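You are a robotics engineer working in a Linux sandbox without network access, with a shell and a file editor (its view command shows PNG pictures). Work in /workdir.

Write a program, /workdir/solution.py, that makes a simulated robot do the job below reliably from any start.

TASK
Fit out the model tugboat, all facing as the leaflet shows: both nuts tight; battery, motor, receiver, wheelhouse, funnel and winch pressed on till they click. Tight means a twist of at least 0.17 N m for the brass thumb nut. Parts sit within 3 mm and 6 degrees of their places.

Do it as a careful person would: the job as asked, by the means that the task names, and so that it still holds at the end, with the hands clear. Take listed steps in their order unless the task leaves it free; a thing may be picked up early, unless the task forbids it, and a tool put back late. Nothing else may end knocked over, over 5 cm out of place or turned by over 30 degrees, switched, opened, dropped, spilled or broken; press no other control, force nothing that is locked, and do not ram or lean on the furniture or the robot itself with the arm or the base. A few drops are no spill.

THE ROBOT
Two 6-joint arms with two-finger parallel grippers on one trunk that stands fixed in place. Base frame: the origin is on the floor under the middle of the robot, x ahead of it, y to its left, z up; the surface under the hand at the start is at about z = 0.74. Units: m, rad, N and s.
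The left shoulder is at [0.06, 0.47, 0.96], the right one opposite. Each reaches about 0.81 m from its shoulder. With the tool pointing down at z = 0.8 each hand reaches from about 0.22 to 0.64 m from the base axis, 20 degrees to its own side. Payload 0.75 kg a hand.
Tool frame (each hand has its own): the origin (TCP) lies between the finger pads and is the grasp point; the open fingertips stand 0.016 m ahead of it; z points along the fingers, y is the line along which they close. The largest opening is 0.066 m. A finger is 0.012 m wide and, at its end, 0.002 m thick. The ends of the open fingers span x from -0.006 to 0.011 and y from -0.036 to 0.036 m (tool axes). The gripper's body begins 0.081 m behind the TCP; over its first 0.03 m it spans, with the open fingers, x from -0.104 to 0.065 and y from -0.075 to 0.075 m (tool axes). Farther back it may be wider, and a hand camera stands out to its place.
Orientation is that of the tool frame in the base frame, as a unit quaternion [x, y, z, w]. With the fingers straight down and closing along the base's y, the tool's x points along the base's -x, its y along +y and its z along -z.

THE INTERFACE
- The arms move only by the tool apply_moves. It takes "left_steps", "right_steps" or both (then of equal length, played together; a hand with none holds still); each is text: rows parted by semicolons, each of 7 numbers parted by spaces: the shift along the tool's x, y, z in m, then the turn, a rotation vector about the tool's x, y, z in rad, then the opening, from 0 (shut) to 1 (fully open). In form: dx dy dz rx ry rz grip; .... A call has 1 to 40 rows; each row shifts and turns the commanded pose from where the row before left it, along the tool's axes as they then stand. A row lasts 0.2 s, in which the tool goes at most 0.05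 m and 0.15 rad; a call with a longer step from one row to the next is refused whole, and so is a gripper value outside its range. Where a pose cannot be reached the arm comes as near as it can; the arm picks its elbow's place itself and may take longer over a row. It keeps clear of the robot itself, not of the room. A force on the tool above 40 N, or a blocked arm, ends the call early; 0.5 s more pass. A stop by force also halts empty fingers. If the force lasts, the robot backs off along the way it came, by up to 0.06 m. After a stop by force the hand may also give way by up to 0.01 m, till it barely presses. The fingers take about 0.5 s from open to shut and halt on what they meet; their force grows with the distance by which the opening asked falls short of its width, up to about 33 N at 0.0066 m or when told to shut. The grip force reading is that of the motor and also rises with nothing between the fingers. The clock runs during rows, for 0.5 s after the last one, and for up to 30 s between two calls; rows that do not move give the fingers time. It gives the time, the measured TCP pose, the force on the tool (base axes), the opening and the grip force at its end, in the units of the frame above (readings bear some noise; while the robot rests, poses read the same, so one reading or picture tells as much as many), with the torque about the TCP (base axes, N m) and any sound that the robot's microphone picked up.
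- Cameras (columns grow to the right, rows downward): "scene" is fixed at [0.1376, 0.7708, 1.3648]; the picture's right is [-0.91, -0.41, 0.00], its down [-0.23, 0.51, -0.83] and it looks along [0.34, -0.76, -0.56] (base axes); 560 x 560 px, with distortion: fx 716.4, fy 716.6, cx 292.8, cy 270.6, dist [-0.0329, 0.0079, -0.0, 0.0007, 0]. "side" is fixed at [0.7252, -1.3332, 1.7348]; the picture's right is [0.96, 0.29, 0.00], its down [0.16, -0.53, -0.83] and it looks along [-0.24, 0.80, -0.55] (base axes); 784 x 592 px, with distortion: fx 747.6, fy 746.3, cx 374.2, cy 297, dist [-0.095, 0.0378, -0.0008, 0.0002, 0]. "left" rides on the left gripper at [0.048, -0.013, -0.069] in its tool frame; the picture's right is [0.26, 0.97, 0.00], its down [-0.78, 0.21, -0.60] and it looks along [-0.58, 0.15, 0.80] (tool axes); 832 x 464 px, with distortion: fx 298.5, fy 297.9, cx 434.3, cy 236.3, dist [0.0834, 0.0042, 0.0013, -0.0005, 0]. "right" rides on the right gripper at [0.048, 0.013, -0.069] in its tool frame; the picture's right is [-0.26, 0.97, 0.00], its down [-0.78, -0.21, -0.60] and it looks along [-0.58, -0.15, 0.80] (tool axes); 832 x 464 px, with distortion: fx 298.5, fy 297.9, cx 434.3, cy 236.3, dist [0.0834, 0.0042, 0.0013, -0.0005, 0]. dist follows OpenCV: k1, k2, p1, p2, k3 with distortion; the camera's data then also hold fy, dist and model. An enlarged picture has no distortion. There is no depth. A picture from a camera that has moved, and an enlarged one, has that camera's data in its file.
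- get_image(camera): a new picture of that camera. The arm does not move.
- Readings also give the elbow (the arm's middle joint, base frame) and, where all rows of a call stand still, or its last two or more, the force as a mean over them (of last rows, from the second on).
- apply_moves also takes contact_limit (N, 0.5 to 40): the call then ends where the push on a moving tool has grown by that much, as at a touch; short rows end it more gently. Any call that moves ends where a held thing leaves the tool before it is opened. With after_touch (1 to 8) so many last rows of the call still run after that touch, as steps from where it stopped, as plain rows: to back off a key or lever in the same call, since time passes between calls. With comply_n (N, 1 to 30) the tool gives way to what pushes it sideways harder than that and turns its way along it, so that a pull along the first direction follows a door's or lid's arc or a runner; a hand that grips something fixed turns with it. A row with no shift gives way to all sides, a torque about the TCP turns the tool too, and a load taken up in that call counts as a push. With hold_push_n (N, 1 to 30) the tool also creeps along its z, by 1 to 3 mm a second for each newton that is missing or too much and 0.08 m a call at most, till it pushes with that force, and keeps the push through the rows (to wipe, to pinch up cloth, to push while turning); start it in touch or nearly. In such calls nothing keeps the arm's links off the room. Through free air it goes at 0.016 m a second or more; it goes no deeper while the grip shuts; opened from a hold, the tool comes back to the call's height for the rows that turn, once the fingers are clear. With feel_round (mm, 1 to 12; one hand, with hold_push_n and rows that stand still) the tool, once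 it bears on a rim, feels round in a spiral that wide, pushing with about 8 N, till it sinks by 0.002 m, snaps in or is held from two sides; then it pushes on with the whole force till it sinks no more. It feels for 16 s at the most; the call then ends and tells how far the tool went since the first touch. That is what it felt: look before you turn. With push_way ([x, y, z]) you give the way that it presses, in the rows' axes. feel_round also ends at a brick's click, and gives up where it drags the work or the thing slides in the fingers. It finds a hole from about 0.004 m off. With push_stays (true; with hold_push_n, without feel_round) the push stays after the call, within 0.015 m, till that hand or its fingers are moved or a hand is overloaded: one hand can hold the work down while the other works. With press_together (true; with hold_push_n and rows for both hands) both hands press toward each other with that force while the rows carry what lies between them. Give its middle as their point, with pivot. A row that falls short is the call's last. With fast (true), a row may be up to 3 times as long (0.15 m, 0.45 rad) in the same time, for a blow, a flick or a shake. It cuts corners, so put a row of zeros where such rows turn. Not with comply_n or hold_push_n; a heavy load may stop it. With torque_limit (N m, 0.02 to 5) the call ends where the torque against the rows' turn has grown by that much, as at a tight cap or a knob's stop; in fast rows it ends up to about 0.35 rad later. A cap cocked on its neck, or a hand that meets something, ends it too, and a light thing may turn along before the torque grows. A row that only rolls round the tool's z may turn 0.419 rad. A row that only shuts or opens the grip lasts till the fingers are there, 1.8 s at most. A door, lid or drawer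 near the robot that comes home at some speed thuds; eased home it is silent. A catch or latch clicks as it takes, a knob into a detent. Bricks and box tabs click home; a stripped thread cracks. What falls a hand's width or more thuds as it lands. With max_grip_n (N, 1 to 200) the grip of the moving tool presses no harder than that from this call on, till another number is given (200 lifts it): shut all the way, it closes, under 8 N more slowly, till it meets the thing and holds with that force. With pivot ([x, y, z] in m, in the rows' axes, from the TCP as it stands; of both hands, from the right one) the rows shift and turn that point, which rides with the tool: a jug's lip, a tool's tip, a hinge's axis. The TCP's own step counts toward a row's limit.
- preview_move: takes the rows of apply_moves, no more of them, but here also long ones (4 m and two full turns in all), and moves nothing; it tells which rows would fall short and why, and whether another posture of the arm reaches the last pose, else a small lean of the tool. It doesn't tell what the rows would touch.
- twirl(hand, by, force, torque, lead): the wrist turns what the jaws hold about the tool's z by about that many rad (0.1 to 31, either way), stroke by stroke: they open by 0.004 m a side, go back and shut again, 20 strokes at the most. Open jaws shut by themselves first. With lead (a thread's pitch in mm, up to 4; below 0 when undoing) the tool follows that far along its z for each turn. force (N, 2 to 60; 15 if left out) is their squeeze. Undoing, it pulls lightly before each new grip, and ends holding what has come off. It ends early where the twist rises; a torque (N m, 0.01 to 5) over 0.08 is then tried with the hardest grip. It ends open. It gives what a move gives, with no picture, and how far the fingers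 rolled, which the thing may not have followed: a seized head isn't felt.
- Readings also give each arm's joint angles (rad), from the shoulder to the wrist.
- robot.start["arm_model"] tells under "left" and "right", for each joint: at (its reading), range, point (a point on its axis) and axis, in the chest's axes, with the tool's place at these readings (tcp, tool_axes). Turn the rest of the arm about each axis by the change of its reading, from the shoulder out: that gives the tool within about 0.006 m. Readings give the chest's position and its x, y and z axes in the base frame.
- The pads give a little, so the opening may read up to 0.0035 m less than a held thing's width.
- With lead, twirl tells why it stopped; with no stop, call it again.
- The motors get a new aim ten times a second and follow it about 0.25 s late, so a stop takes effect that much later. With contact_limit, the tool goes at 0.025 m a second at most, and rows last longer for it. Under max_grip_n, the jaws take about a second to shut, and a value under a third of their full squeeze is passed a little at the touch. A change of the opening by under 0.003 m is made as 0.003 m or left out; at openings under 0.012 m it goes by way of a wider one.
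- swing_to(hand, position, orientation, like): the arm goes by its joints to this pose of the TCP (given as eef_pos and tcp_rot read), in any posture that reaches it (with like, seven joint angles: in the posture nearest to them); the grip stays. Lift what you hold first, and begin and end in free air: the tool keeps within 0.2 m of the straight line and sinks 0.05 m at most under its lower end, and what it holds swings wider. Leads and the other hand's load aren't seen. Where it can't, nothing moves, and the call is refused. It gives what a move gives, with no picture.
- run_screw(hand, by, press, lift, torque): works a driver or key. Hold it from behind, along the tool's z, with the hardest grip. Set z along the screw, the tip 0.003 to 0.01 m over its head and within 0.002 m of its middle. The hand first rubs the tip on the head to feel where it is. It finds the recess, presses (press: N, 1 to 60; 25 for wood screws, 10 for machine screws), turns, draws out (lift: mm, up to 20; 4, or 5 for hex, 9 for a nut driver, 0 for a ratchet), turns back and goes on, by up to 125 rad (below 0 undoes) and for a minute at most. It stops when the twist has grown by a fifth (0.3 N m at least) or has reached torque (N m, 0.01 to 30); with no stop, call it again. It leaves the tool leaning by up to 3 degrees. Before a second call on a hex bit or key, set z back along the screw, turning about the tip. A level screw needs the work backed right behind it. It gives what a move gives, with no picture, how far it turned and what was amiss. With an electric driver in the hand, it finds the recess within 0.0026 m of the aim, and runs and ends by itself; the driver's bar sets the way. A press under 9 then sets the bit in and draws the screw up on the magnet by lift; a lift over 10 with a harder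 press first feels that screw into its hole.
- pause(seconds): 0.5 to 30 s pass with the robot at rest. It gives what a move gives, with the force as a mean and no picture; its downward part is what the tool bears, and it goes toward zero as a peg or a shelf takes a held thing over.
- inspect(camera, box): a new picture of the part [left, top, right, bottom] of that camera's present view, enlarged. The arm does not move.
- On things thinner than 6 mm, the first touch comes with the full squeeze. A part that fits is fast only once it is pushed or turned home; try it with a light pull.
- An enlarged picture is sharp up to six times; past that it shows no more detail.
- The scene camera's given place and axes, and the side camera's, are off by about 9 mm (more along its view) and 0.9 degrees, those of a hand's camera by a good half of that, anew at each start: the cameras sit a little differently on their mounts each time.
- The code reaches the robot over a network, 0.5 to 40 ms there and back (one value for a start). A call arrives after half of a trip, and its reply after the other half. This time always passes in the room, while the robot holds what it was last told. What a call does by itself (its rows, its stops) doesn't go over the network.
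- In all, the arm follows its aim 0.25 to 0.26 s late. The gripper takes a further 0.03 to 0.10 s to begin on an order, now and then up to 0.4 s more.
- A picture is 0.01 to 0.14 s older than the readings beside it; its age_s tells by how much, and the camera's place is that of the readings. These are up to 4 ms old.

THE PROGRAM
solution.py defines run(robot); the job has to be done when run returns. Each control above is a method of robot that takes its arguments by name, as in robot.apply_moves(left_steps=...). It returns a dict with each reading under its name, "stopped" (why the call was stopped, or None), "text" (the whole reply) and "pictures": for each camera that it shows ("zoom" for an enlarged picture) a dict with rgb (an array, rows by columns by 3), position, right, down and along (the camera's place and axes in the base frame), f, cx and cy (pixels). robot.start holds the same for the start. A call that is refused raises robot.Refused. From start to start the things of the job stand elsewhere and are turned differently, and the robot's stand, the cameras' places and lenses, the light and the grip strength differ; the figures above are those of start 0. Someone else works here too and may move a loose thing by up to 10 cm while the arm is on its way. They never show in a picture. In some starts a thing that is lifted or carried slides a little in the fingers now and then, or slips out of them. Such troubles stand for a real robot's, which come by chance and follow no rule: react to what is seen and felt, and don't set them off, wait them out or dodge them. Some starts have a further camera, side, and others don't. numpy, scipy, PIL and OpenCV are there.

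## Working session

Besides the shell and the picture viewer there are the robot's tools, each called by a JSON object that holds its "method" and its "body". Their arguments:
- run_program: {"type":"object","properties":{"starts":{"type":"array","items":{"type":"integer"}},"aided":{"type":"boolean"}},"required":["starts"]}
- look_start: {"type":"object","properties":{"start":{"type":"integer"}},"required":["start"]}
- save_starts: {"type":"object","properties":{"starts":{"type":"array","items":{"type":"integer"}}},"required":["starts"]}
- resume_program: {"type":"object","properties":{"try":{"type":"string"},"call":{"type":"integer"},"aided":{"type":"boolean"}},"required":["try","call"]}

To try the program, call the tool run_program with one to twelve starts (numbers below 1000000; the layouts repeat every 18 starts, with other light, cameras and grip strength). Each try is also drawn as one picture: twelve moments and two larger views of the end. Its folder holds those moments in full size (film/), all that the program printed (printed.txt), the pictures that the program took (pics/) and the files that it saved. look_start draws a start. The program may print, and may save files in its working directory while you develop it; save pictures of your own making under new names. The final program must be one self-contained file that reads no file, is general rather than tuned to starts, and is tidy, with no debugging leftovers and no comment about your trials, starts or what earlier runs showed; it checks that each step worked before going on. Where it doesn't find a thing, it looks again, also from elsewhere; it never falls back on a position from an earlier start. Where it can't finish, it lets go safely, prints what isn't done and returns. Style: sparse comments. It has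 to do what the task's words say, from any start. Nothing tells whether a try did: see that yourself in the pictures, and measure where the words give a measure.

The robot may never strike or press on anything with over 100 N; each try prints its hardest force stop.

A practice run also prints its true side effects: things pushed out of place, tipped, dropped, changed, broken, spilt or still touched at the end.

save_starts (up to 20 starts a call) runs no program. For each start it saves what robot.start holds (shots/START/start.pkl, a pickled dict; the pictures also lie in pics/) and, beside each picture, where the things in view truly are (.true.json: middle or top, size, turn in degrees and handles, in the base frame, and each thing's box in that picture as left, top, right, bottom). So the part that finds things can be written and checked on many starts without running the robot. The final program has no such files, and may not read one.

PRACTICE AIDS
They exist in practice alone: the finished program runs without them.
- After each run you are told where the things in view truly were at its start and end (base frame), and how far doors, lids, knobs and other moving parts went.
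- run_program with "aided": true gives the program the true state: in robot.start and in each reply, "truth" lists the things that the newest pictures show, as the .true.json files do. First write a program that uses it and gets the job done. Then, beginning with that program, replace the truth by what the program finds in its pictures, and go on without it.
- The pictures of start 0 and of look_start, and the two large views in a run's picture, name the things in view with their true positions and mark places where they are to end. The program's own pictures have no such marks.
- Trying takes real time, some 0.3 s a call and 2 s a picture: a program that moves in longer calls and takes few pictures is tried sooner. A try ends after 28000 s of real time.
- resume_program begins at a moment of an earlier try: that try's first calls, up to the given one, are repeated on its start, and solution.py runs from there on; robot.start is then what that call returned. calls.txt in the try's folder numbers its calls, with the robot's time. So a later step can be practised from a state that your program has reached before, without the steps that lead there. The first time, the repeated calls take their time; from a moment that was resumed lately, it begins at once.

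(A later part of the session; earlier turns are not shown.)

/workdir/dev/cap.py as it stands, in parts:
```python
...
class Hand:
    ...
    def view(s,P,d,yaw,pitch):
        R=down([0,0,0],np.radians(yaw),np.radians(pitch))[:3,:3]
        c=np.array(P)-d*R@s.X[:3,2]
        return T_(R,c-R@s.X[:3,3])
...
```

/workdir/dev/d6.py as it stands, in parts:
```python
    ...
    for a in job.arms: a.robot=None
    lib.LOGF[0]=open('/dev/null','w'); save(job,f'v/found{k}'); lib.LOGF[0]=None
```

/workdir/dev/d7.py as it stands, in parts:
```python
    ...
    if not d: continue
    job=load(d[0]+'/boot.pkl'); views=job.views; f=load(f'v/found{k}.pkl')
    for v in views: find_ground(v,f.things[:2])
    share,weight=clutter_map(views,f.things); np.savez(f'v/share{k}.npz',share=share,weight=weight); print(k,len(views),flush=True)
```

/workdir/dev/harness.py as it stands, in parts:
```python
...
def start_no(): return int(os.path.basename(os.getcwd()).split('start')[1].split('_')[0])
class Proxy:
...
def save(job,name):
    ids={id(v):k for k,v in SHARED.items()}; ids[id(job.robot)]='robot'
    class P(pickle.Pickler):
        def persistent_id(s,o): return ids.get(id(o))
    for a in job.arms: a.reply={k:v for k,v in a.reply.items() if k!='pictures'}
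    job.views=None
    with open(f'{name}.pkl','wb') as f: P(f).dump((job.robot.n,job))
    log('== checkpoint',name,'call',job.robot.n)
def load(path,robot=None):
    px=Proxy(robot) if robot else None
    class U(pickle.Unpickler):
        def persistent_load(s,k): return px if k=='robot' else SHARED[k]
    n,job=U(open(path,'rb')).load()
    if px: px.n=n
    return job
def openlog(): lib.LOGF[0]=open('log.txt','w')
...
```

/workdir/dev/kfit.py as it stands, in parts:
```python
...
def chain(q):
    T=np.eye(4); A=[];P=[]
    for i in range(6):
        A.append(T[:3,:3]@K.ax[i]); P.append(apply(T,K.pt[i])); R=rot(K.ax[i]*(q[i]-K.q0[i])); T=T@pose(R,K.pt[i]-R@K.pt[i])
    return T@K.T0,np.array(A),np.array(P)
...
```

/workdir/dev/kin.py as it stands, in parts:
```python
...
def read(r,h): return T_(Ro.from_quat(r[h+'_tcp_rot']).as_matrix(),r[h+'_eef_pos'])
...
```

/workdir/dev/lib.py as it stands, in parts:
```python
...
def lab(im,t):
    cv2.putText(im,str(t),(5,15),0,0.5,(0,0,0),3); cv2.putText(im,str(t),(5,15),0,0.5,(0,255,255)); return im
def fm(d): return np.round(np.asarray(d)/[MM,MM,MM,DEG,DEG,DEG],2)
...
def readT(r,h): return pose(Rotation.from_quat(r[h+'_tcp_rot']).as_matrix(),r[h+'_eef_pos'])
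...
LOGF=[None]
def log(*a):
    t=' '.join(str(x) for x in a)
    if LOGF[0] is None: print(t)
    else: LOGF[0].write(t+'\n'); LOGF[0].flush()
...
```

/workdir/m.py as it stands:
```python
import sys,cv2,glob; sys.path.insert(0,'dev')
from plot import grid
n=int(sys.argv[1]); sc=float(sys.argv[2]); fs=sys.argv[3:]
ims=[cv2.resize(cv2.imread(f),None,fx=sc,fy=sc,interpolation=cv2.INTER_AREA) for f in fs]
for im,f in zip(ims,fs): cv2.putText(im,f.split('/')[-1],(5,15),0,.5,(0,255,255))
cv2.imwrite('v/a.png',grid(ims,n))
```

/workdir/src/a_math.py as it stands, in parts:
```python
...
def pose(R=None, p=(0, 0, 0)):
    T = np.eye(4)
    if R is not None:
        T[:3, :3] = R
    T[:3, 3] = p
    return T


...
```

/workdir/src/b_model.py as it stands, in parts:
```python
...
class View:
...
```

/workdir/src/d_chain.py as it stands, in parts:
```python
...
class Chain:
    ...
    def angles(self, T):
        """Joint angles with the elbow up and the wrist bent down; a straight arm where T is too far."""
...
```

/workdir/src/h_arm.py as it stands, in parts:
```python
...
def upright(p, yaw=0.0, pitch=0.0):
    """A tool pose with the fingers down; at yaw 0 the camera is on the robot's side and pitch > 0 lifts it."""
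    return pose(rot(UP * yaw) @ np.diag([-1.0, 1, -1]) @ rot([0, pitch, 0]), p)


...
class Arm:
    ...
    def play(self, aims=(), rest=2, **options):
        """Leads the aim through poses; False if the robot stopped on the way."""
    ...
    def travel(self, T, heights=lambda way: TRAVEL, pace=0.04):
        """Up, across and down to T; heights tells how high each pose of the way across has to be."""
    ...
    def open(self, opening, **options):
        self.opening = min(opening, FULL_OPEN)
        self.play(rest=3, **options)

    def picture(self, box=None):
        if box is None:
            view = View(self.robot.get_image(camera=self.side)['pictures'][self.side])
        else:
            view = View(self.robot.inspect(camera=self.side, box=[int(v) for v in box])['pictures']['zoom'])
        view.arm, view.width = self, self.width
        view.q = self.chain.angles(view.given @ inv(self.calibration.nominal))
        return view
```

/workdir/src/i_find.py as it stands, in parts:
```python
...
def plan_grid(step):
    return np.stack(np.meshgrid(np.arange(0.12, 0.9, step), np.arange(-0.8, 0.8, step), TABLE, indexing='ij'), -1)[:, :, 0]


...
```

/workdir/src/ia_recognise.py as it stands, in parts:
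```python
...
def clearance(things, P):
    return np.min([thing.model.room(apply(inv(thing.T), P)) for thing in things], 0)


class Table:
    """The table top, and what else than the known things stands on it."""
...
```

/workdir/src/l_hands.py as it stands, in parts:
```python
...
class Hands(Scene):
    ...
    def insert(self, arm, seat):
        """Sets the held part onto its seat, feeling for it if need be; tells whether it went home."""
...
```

View /workdir/v/a.png

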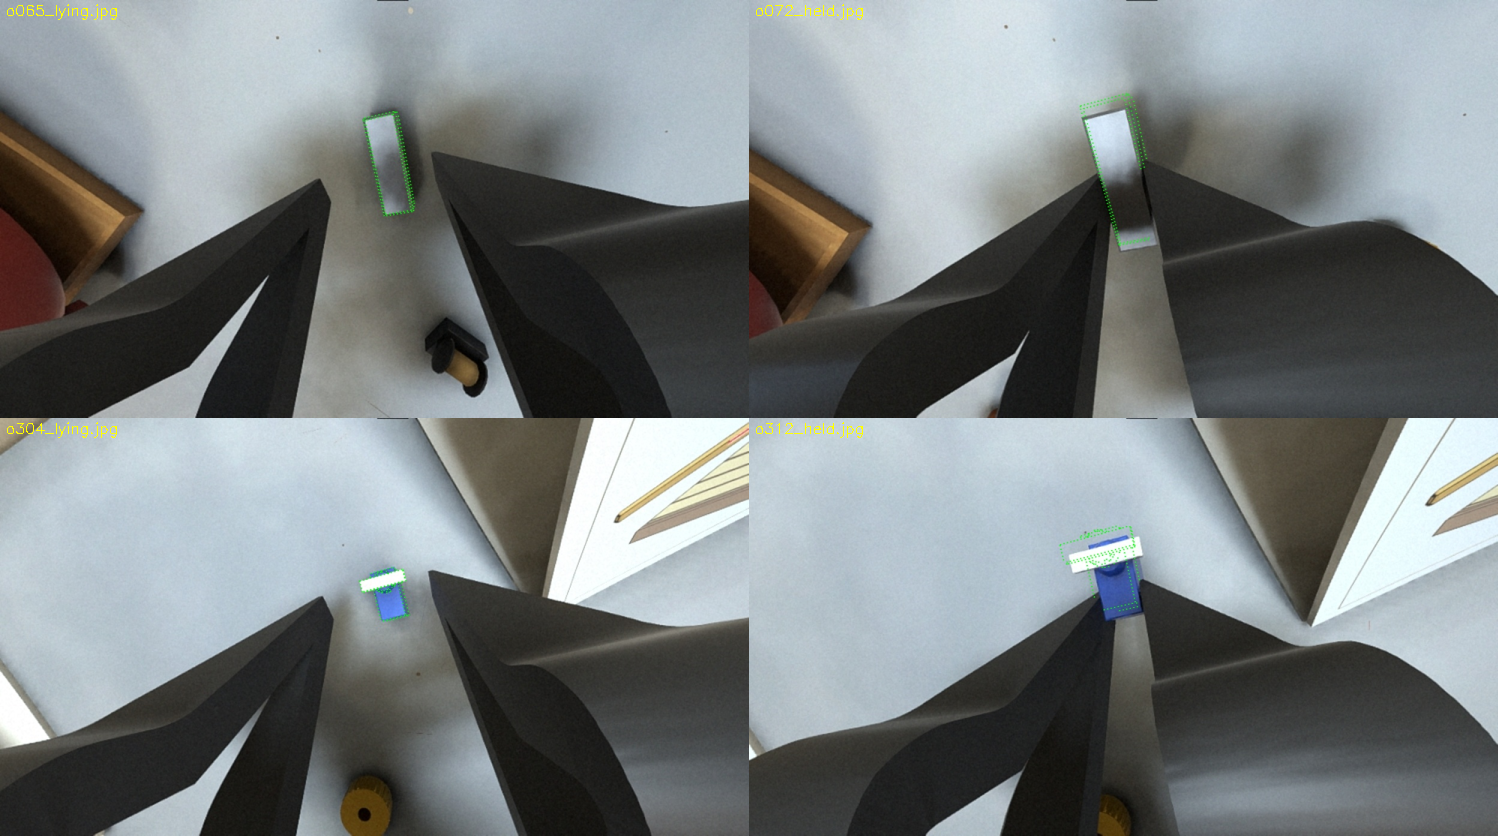

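```bash
cd /workdir; cat > dev/t9.py <<'E'
from harness import *
for k in range(18):
    s=pickle.load(open(f'shots/{k}/start.pkl','rb'))
    print(k,[fm(gap(np.eye(4),inv(readT(s,h))@View(s['pictures'][h]).given)) for h in('left','right')])
    if k>5: break
for k in (0,1,3):
    job=load(f'runs/020_start{k}/found.pkl'); print(k,[fm(gap(np.eye(4),a.calibration.nominal)) for a in job.arms]); print([np.round(a.calibration.x[9:]/[MM,MM,MM,DEG,DEG,DEG],2) for a in job.arms])
E
python3 dev/t9.py; cat runs/021_start1/pics/$(ls runs/021_start1/pics | grep right.json | tail -1)
```

```text
0 [array([ 48.27, -12.52, -69.4 , -31.16, -24.08,  72.49]), array([ 48.53,  13.9 , -68.76, -25.71, -33.43, 100.87])]
1 [array([ 47.76, -13.08, -69.43, -30.98, -23.98,  72.37]), array([ 49.49,  12.6 , -68.74, -25.55, -33.49, 100.84])]
2 [array([ 47.63, -13.32, -69.31, -31.22, -24.02,  72.4 ]), array([ 48.6 ,  11.57, -68.76, -25.72, -33.39, 100.76])]
3 [array([ 48.1 , -12.96, -69.58, -31.21, -23.96,  72.35]), array([ 49.17,  13.27, -68.58, -25.64, -33.36, 100.76])]
4 [array([ 47.64, -13.05, -69.59, -31.14, -23.93,  72.38]), array([ 48.92,  11.72, -68.98, -25.68, -33.24, 100.84])]
5 [array([ 48.3 , -12.6 , -69.14, -31.33, -24.03,  72.36]), array([ 47.79,  13.08, -67.28, -25.75, -33.44, 100.8 ])]
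6 [array([ 47.45, -13.38, -69.22, -31.18, -23.9 ,  72.48]), array([ 48.24,  11.2 , -68.63, -25.62, -33.48, 100.9 ])]
0 [array([ 48.27, -12.52, -69.4 , -31.16, -24.08,  72.49]), array([ 48.53,  13.9 , -68.76, -25.71, -33.43, 100.87])]
[array([ 0.83,  2.68, -7.58, -0.29,  0.5 , -0.32]), array([-3.54,  1.98,  3.83,  0.59,  0.56,  0.16])]
1 [array([ 47.76, -13.08, -69.43, -30.98, -23.98,  72.37]), array([ 49.49,  12.6 , -68.74, -25.55, -33.49, 100.84])]
[array([ 2.64,  4.65, -7.83, -0.15, -0.39, -0.06]), array([ 5.01, -0.48,  5.56,  0.21, -0.43, -0.7 ])]
3 [array([ 48.1 , -12.96, -69.58, -31.21, -23.96,  72.35]), array([ 49.17,  13.27, -68.58, -25.64, -33.36, 100.76])]
[array([ 2.96, -0.98, -2.47,  0.64,  0.12, -0.5 ]), array([3.54, 5.79, 1.99, 0.13, 0.16, 0.63])]
{"position": [0.3101, -0.1692, 0.8779], "right": [0.9791, -0.1938, 0.0614], "down": [-0.1873, -0.7433, 0.6422], "along": [-0.0789, -0.6403, -0.7641], "f": 298.5, "cx": 434.3, "cy": 236.3, "fy": 297.9, "dist": [0.0834, 0.0042, 0.0013, -0.0005, 0], "model": "radial", "age_s": 0.031}
```

```bash
cd /workdir; cat > solution.py <<'E'
import sys; sys.path.insert(0,'/workdir/dev')
from harness import *
def run(robot):
    openlog(); job=load(f'/workdir/runs/020_start{start_no()}/found.pkl',robot)
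    for arm in job.arms[::-1]:
        job.use(arm); s=np.sign(arm.chain.shoulder[1])
        for x,y,z,yaw,p in ((.3,.2,1,0,0),(.5,.2,.9,0,20),(.5,.2,.9,90,0),(.3,.3,.9,-90,0),(.3,.3,.9,170,0)):
            arm.travel(upright((x,s*y,z),yaw*DEG,p*DEG),lambda w:.9); r=robot.get_image(camera=arm.side)
            g=View(r['pictures'][arm.side]).given
            log(arm.side,fm(gap(np.eye(4),inv(arm.read)@g)), fm(gap(arm.read,readT(r,arm.side))) if arm.side+'_eef_pos' in r else None, np.round(arm.q-np.array(arm.reply[arm.side+'_joint angles'])[[0,1,3,4,5,6]],3))
    log(list(r.keys()))
E
```

```text
(no output)
```

{"method": "resume_program", "body": {"try": "020_start1", "call": 46}}

```text
start 1: the program ran to its end; ended at 165 s after 23 calls; force stops 0; side effects: none; picture: runs/022_start1/film.png
truly, at the start (base frame, m): open tugboat hull middle [0.462, 0.078, 0.788], turned -91.0 degrees; green tugboat deck middle [0.281, 0.069, 0.754], turned -91.0 degrees; blue rudder servo middle [0.715, -0.284, 0.754], turned -17.0 degrees; ballast bar middle [0.569, 0.021, 0.748], turned 86.0 degrees; ballast bar middle [0.585, -0.119, 0.748], turned -122.0 degrees; yellow battery pack middle [0.33, 0.319, 0.754], turned 71.0 degrees; drive motor middle [0.439, 0.293, 0.755], turned -103.0 degrees; red radio receiver middle [0.611, 0.111, 0.748], turned 9.0 degrees; brass thumb nut middle [0.627, -0.216, 0.748], turned -80.0 degrees; brass thumb nut middle [0.362, -0.268, 0.748], turned -23.0 degrees; white wheelhouse middle [0.572, 0.32, 0.762], turned 18.0 degrees; orange funnel middle [0.409, -0.175, 0.761], turned -108.0 degrees; towing winch middle [0.54, -0.221, 0.753], turned 11.0 degrees; capstan drum middle [0.443, -0.39, 0.778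], turned -90.0 degrees
truly, at the end (base frame, m): open tugboat hull middle [0.462, 0.078, 0.788], turned -91.0 degrees; green tugboat deck middle [0.281, 0.069, 0.754], turned -91.0 degrees; blue rudder servo middle [0.715, -0.284, 0.754], turned -17.0 degrees; ballast bar middle [0.569, 0.021, 0.748], turned 86.0 degrees; ballast bar middle [0.585, -0.119, 0.748], turned -122.0 degrees; yellow battery pack middle [0.33, 0.319, 0.754], turned 71.0 degrees; drive motor middle [0.439, 0.293, 0.755], turned -103.0 degrees; red radio receiver middle [0.611, 0.111, 0.748], turned 9.0 degrees; brass thumb nut middle [0.627, -0.216, 0.748], turned -80.0 degrees; brass thumb nut middle [0.362, -0.268, 0.748], turned -23.0 degrees; white wheelhouse middle [0.572, 0.32, 0.762], turned 18.0 degrees; orange funnel middle [0.409, -0.175, 0.761], turned -108.0 degrees; towing winch middle [0.54, -0.221, 0.753], turned 11.0 degrees; brass crown nut middle [0.313, -0.58, 0.748], turned 90.0 degrees; capstan drum middle [0.443, -0.39, 0.778], turned -90.0 degrees; planked capstan base middle [0.453, -0.55, 0.798], turned -90.0 degrees
```

```bash
cd /workdir; cat runs/022_start1/log.txt
```

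```text
right [ 49.51  12.38 -69.08 -25.57 -33.46 100.65] None [-0.    -1.375 -0.195  0.001 -0.002  0.001]
right [ 48.86  12.37 -68.38 -25.61 -33.32 100.79] None [ 0.002 -1.376 -0.193 -0.002 -0.003  0.002]
right [ 47.86  14.2  -68.96 -25.55 -33.3  100.79] None [-0.001 -1.373 -0.197  0.002 -0.001 -0.   ]
right [ 47.81  11.09 -69.02 -25.77 -33.43 100.72] None [ 0.    -1.374 -0.195 -0.    -0.     0.003]
right [ 46.04  12.85 -69.18 -25.73 -33.25 100.78] None [-0.001 -1.374 -0.196  0.001  0.001  0.   ]
left [ 48.08 -13.18 -69.43 -31.12 -24.07  72.4 ] None [-1.639 -1.374 -0.195 -0.126 -0.    -1.724]
left [ 48.16 -13.02 -69.21 -31.14 -24.03  72.46] None [-0.932 -1.375 -0.197 -0.458 -0.    -1.1  ]
left [ 48.1  -12.41 -69.14 -31.08 -23.96  72.4 ] None [-1.044 -1.373 -0.196 -0.136  0.001 -4.272]
left [ 47.55 -13.04 -69.25 -31.14 -23.98  72.51] None [-1.178 -1.375 -0.196 -0.131 -0.001  1.857]
left [ 47.72 -12.51 -69.25 -31.23 -23.91  72.47] None [-1.184 -1.373 -0.197 -0.122  0.001  5.336]
['stopped', 'text', 'taken', 'pictures']
```

```bash
cd /workdir; cat > solution.py <<'E'
import sys; sys.path.insert(0,'/workdir/dev')
from harness import *
def run(robot):
    openlog(); job=load(f'/workdir/runs/020_start{start_no()}/found.pkl',robot)
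    for arm in job.arms[::-1]:
        job.use(arm); s=np.sign(arm.chain.shoulder[1]); N=pose(arm.calibration.nominal[:3,:3],(.048,-s*.013,-.069))
        for x,y,z,yaw,p in ((.3,.2,1,0,0),(.5,.2,.9,0,20),(.5,.2,.9,90,0),(.3,.3,.9,-90,0),(.3,.3,.9,170,0)):
            arm.travel(upright((x,s*y,z),yaw*DEG,p*DEG),lambda w:.9); r1=arm.read
            def J():
                q=np.array(arm.reply[arm.side+'_joint angles'])[[0,1,3,4,5,6]]; return q
            j1=J(); q1=arm.q
            g1=View(robot.get_image(camera=arm.side)['pictures'][arm.side]).given@inv(N); arm.play(rest=5); r2=arm.read; j2=J()
            g2=View(robot.get_image(camera=arm.side)['pictures'][arm.side]).given@inv(N)
            log(arm.side,'g1',fm(gap(r1,g1)),'r2',fm(gap(r1,r2)),'g2',fm(gap(r1,g2)),np.round(j2-j1,3))
            log('     ',np.round(q1,4),j1,np.round(arm.chain.angles(g1)-q1,4))
E
```

```text
(no output)
```

{"method": "resume_program", "body": {"try": "020_start1", "call": 46}}

```text
start 1: the program ran to its end; ended at 181 s after 43 calls; force stops 0; side effects: none; picture: runs/023_start1/film.png
truly, at the start (base frame, m): open tugboat hull middle [0.462, 0.078, 0.788], turned -91.0 degrees; green tugboat deck middle [0.281, 0.069, 0.754], turned -91.0 degrees; blue rudder servo middle [0.715, -0.284, 0.754], turned -17.0 degrees; ballast bar middle [0.569, 0.021, 0.748], turned 86.0 degrees; ballast bar middle [0.585, -0.119, 0.748], turned -122.0 degrees; yellow battery pack middle [0.33, 0.319, 0.754], turned 71.0 degrees; drive motor middle [0.439, 0.293, 0.755], turned -103.0 degrees; red radio receiver middle [0.611, 0.111, 0.748], turned 9.0 degrees; brass thumb nut middle [0.627, -0.216, 0.748], turned -80.0 degrees; brass thumb nut middle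 [0.362, -0.268, 0.748], turned -23.0 degrees; white wheelhouse middle [0.572, 0.32, 0.762], turned 18.0 degrees; orange funnel middle [0.409, -0.175, 0.761], turned -108.0 degrees; towing winch middle [0.54, -0.221, 0.753], turned 11.0 degrees; capstan drum middle [0.443, -0.39, 0.778], turned -90.0 degrees
truly, at the end (base frame, m): open tugboat hull middle [0.462, 0.078, 0.788], turned -91.0 degrees; green tugboat deck middle [0.281, 0.069, 0.754], turned -91.0 degrees; blue rudder servo middle [0.715, -0.284, 0.754], turned -17.0 degrees; ballast bar middle [0.569, 0.021, 0.748], turned 86.0 degrees; ballast bar middle [0.585, -0.119, 0.748], turned -122.0 degrees; yellow battery pack middle [0.33, 0.319, 0.754], turned 71.0 degrees; drive motor middle [0.439, 0.293, 0.755], turned -103.0 degrees; red radio receiver middle [0.611, 0.111, 0.748], turned 9.0 degrees; brass thumb nut middle [0.627, -0.216, 0.748], turned -80.0 degrees; brass thumb nut middle [0.362, -0.268, 0.748], turned -23.0 degrees; white wheelhouse middle [0.572, 0.32, 0.762], turned 18.0 degrees; orange funnel middle [0.409, -0.175, 0.761], turned -108.0 degrees; towing winch middle [0.54, -0.221, 0.753], turned 11.0 degrees; brass crown nut middle [0.313, -0.58, 0.748], turned 90.0 degrees; capstan drum middle [0.443, -0.39, 0.778], turned -90.0 degrees; planked capstan base middle [0.453, -0.55, 0.798], turned -90.0 degrees
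```

```bash
cd /workdir; cat runs/023_start1/log.txt
```

```text
right g1 [ 1.41 -0.51 -0.05 -0.08 -0.07 -0.05] r2 [ 0.22 -0.29 -0.01  0.    0.    0.  ] g2 [ 1.54 -0.73 -0.04 -0.05 -0.05 -0.06] [ 0.    -0.001  0.     0.     0.     0.   ]
      [ 0.8614 -1.322   1.5324 -0.0315  1.3408  0.8103] [ 0.862  0.052  1.73  -0.031  1.34   0.81 ] [ 0.0018 -0.0054  0.0068  0.     -0.0031  0.0009]
right g1 [ 0.98 -0.17  0.72 -0.02 -0.07 -0.1 ] r2 [-0.1   0.1  -0.03  0.   -0.11  0.  ] g2 [ 0.87 -0.15  0.68 -0.03 -0.08 -0.1 ] [0.    0.002 0.    0.    0.002 0.   ]
      [ 0.5115 -0.4277  0.4372  0.1313  1.8428  0.5006] [0.511 0.946 0.634 0.131 1.841 0.499] [ 0.0007 -0.0101  0.0205 -0.0005 -0.0116 -0.0024]
right g1 [ 0.22  1.64  0.18 -0.09  0.14 -0.13] r2 [ 0.1   0.1  -0.2   0.08  0.08 -0.08] g2 [ 0.21  1.72 -0.13 -0.06  0.14 -0.14] [ 0.     0.     0.     0.    -0.002  0.   ]
      [ 0.5689 -0.7054  0.9497 -0.0324  1.3293 -1.0365] [ 0.569  0.668  1.147 -0.035  1.33  -1.037] [ 0.0017 -0.0038  0.0075 -0.0014 -0.0012 -0.0001]
right g1 [-0.62 -1.65 -0.1  -0.08 -0.15 -0.1 ] r2 [-0.09 -0.21  0.09  0.    0.    0.  ] g2 [-0.71 -1.85 -0.01 -0.07 -0.15 -0.11] [0. 0. 0. 0. 0. 0.]
      [ 0.6366 -1.415   1.9983 -0.0375  0.968   2.1634] [ 0.637 -0.04   2.194 -0.037  0.969  2.162] [ 0.0032 -0.0051  0.0059 -0.0036 -0.0003  0.0036]
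right g1 [-1.58  0.23  0.09 -0.23 -0.03 -0.16] r2 [-0.19  0.12 -0.01  0.    0.    0.  ] g2 [-1.77  0.35  0.18 -0.23 -0.03 -0.15] [ 0.    -0.001  0.     0.     0.     0.   ]
      [ 0.6366 -1.4193  2.0009 -0.0357  0.9697 -2.371 ] [ 0.637 -0.044  2.197 -0.037  0.969 -2.372] [ 0.0048 -0.0018  0.0027 -0.0031  0.0024  0.0038]
left g1 [-0.15  0.17 -0.23 -0.09 -0.12 -0.02] r2 [-0.27 -0.32 -0.2   0.   -0.11  0.  ] g2 [-0.38 -0.12 -0.45 -0.04 -0.16 -0.02] [ 0.     0.    -0.002  0.     0.     0.   ]
      [-0.8159 -1.3508  1.5539 -0.0668  1.3728 -0.8587] [0.817 0.024 1.751 0.066 1.374 0.859] [-0.0008 -0.0003 -0.0004  0.0028  0.0005 -0.0018]
left g1 [-0.07  0.09 -0.19 -0.06 -0.09  0.11] r2 [-0.09 -0.11 -0.03  0.    0.    0.  ] g2 [-0.15  0.06 -0.33 -0.05 -0.11  0.12] [ 0.     0.    -0.002  0.     0.     0.   ]
      [-0.4654 -0.4322  0.4412 -0.2251  1.8716 -0.5455] [0.466 0.942 0.637 0.225 1.873 0.545] [-0.0003 -0.0006  0.0002  0.0017 -0.0004  0.0021]
left g1 [ 0.16  0.89 -0.61 -0.18  0.05  0.06] r2 [-0.    0.21 -0.19  0.    0.    0.  ] g2 [ 0.16  0.97 -0.8  -0.16  0.05  0.06] [ 0.     0.     0.     0.    -0.001  0.   ]
      [-0.5237 -0.7117  0.9563 -0.067   1.3545 -2.1386] [0.524 0.661 1.154 0.068 1.354 2.136] [-0.0002 -0.0014  0.0004 -0.0024  0.0032  0.0013]
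left g1 [-0.75  0.11 -0.32 -0.16 -0.22  0.01] r2 [ 0.12 -0.19  0.1   0.    0.    0.  ] g2 [-0.63 -0.09 -0.31 -0.16 -0.21  0.01] [ 0.     0.     0.     0.    -0.002  0.   ]
      [-0.5878 -1.4204  2.0023 -0.064   0.9961  0.9302] [ 0.588 -0.047  2.199  0.063  0.997 -0.93 ] [-0.0009 -0.0017  0.0007 -0.0016 -0.0035  0.0001]
left g1 [-0.66  0.73 -0.21 -0.26 -0.11  0.03] r2 [-0.21 -0.09  0.1   0.    0.    0.  ] g2 [-0.76  0.75 -0.21 -0.26 -0.1   0.03] [0. 0. 0. 0. 0. 0.]
      [-0.5908 -1.4218  2.0035 -0.0614  0.9938  2.6765] [ 0.59  -0.047  2.201  0.061  0.993 -2.677] [ 0.0001 -0.0014  0.0009 -0.0058  0.0002  0.0038]
```

```bash
cd /workdir; sed -i 's/        view.q = self.chain.angles(view.given @ inv(self.calibration.nominal))\n//' src/h_arm.py; python3 - <<'E'
s=open('/workdir/src/h_arm.py').read()
s=s.replace('''        view.arm, view.width = self, self.width
        view.q = self.chain.angles(view.given @ inv(self.calibration.nominal))
''','''        view.arm, view.width, view.q = self, self.width, self.q
''')
open('/workdir/src/h_arm.py','w').write(s)
E
ls runs/021_start1/pics | grep png | tr '\n' ' '; python3 m.py 2 0.6 runs/021_start1/o281_held.jpg runs/021_start1/o285_hover.jpg runs/021_start1/o160_seated.jpg runs/021_start1/o192_lying.jpg
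```

```text
060_right.png 065_left.png 080_left.png 084_right.png 092_right.png 108_left.png 117_left.png 127_left.png 131_left.png 145_left.png 147_left.png 156_left.png 170_left.png 177_left.png 180_left.png 182_left.png 192_left.png 198_left.png 201_right.png 204_right.png 206_right.png 214_right.png 229_left.png 235_left.png 248_left.png 255_left.png 257_left.png 259_left.png 268_left.png 272_left.png 281_left.png 284_left.png 286_left.png 298_left.png 300_left.png 310_left.png 315_left.png 323_left.png 325_left.png 327_left.png 341_left.png 348_right.png 356_right.png 370_right.png 
```

View /workdir/v/a.png

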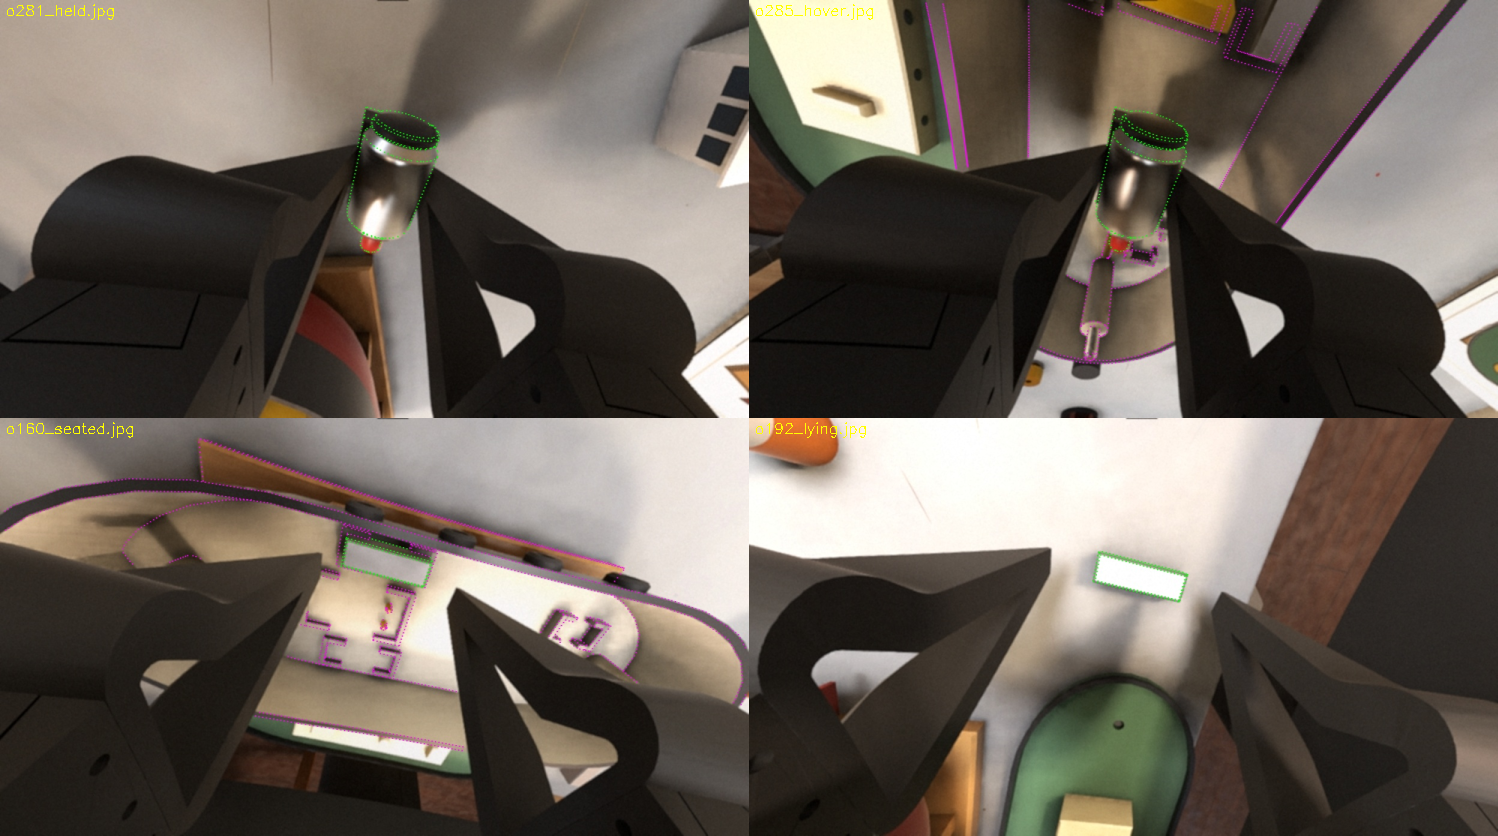

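View /workdir/runs/021_start1/pics/198_left.png

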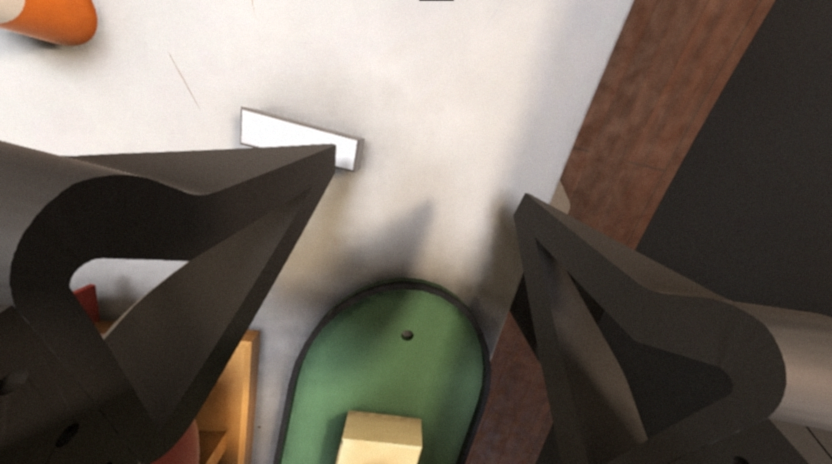

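```bash
cd /workdir; cat > dev/d8.py <<'E'
from harness import *
import lib
ims=[]
for k in [*range(12),*range(13,18)]:
    job=load(f'v/found{k}.pkl'); d=np.load(f'v/share{k}.npz'); lib.clutter_map=lambda *a:(d['share'],d['weight'])
    job.table=t=Table(None,job.things); P=plan_grid(CELL)
    im=np.repeat(np.uint8(230-120*d['share'])[...,None],3,2); im[d['weight']<.02]=(255,200,200); im[t.edge<0]//=3; im[t.other<0]=(0,0,255); im[clearance(job.things,P+UP*.002)<0]=(0,120,0)
    im=im[:235,30:480][::-1,::-1].copy(); lab(im,k); ims.append(im)
    if len(sys.argv)>1:
        job.robot=Proxy.__new__(Proxy); job.robot.n=0; lib.LOGF[0]=open('/dev/null','w'); save(job,f'v/found{k}'); lib.LOGF[0]=None
ims.append(0*im)
cv2.imwrite('v/a.png',np.vstack([np.hstack(ims[i:i+3]) for i in range(0,18,3)]))
E
python3 dev/d8.py
```

```text
(no output)
```

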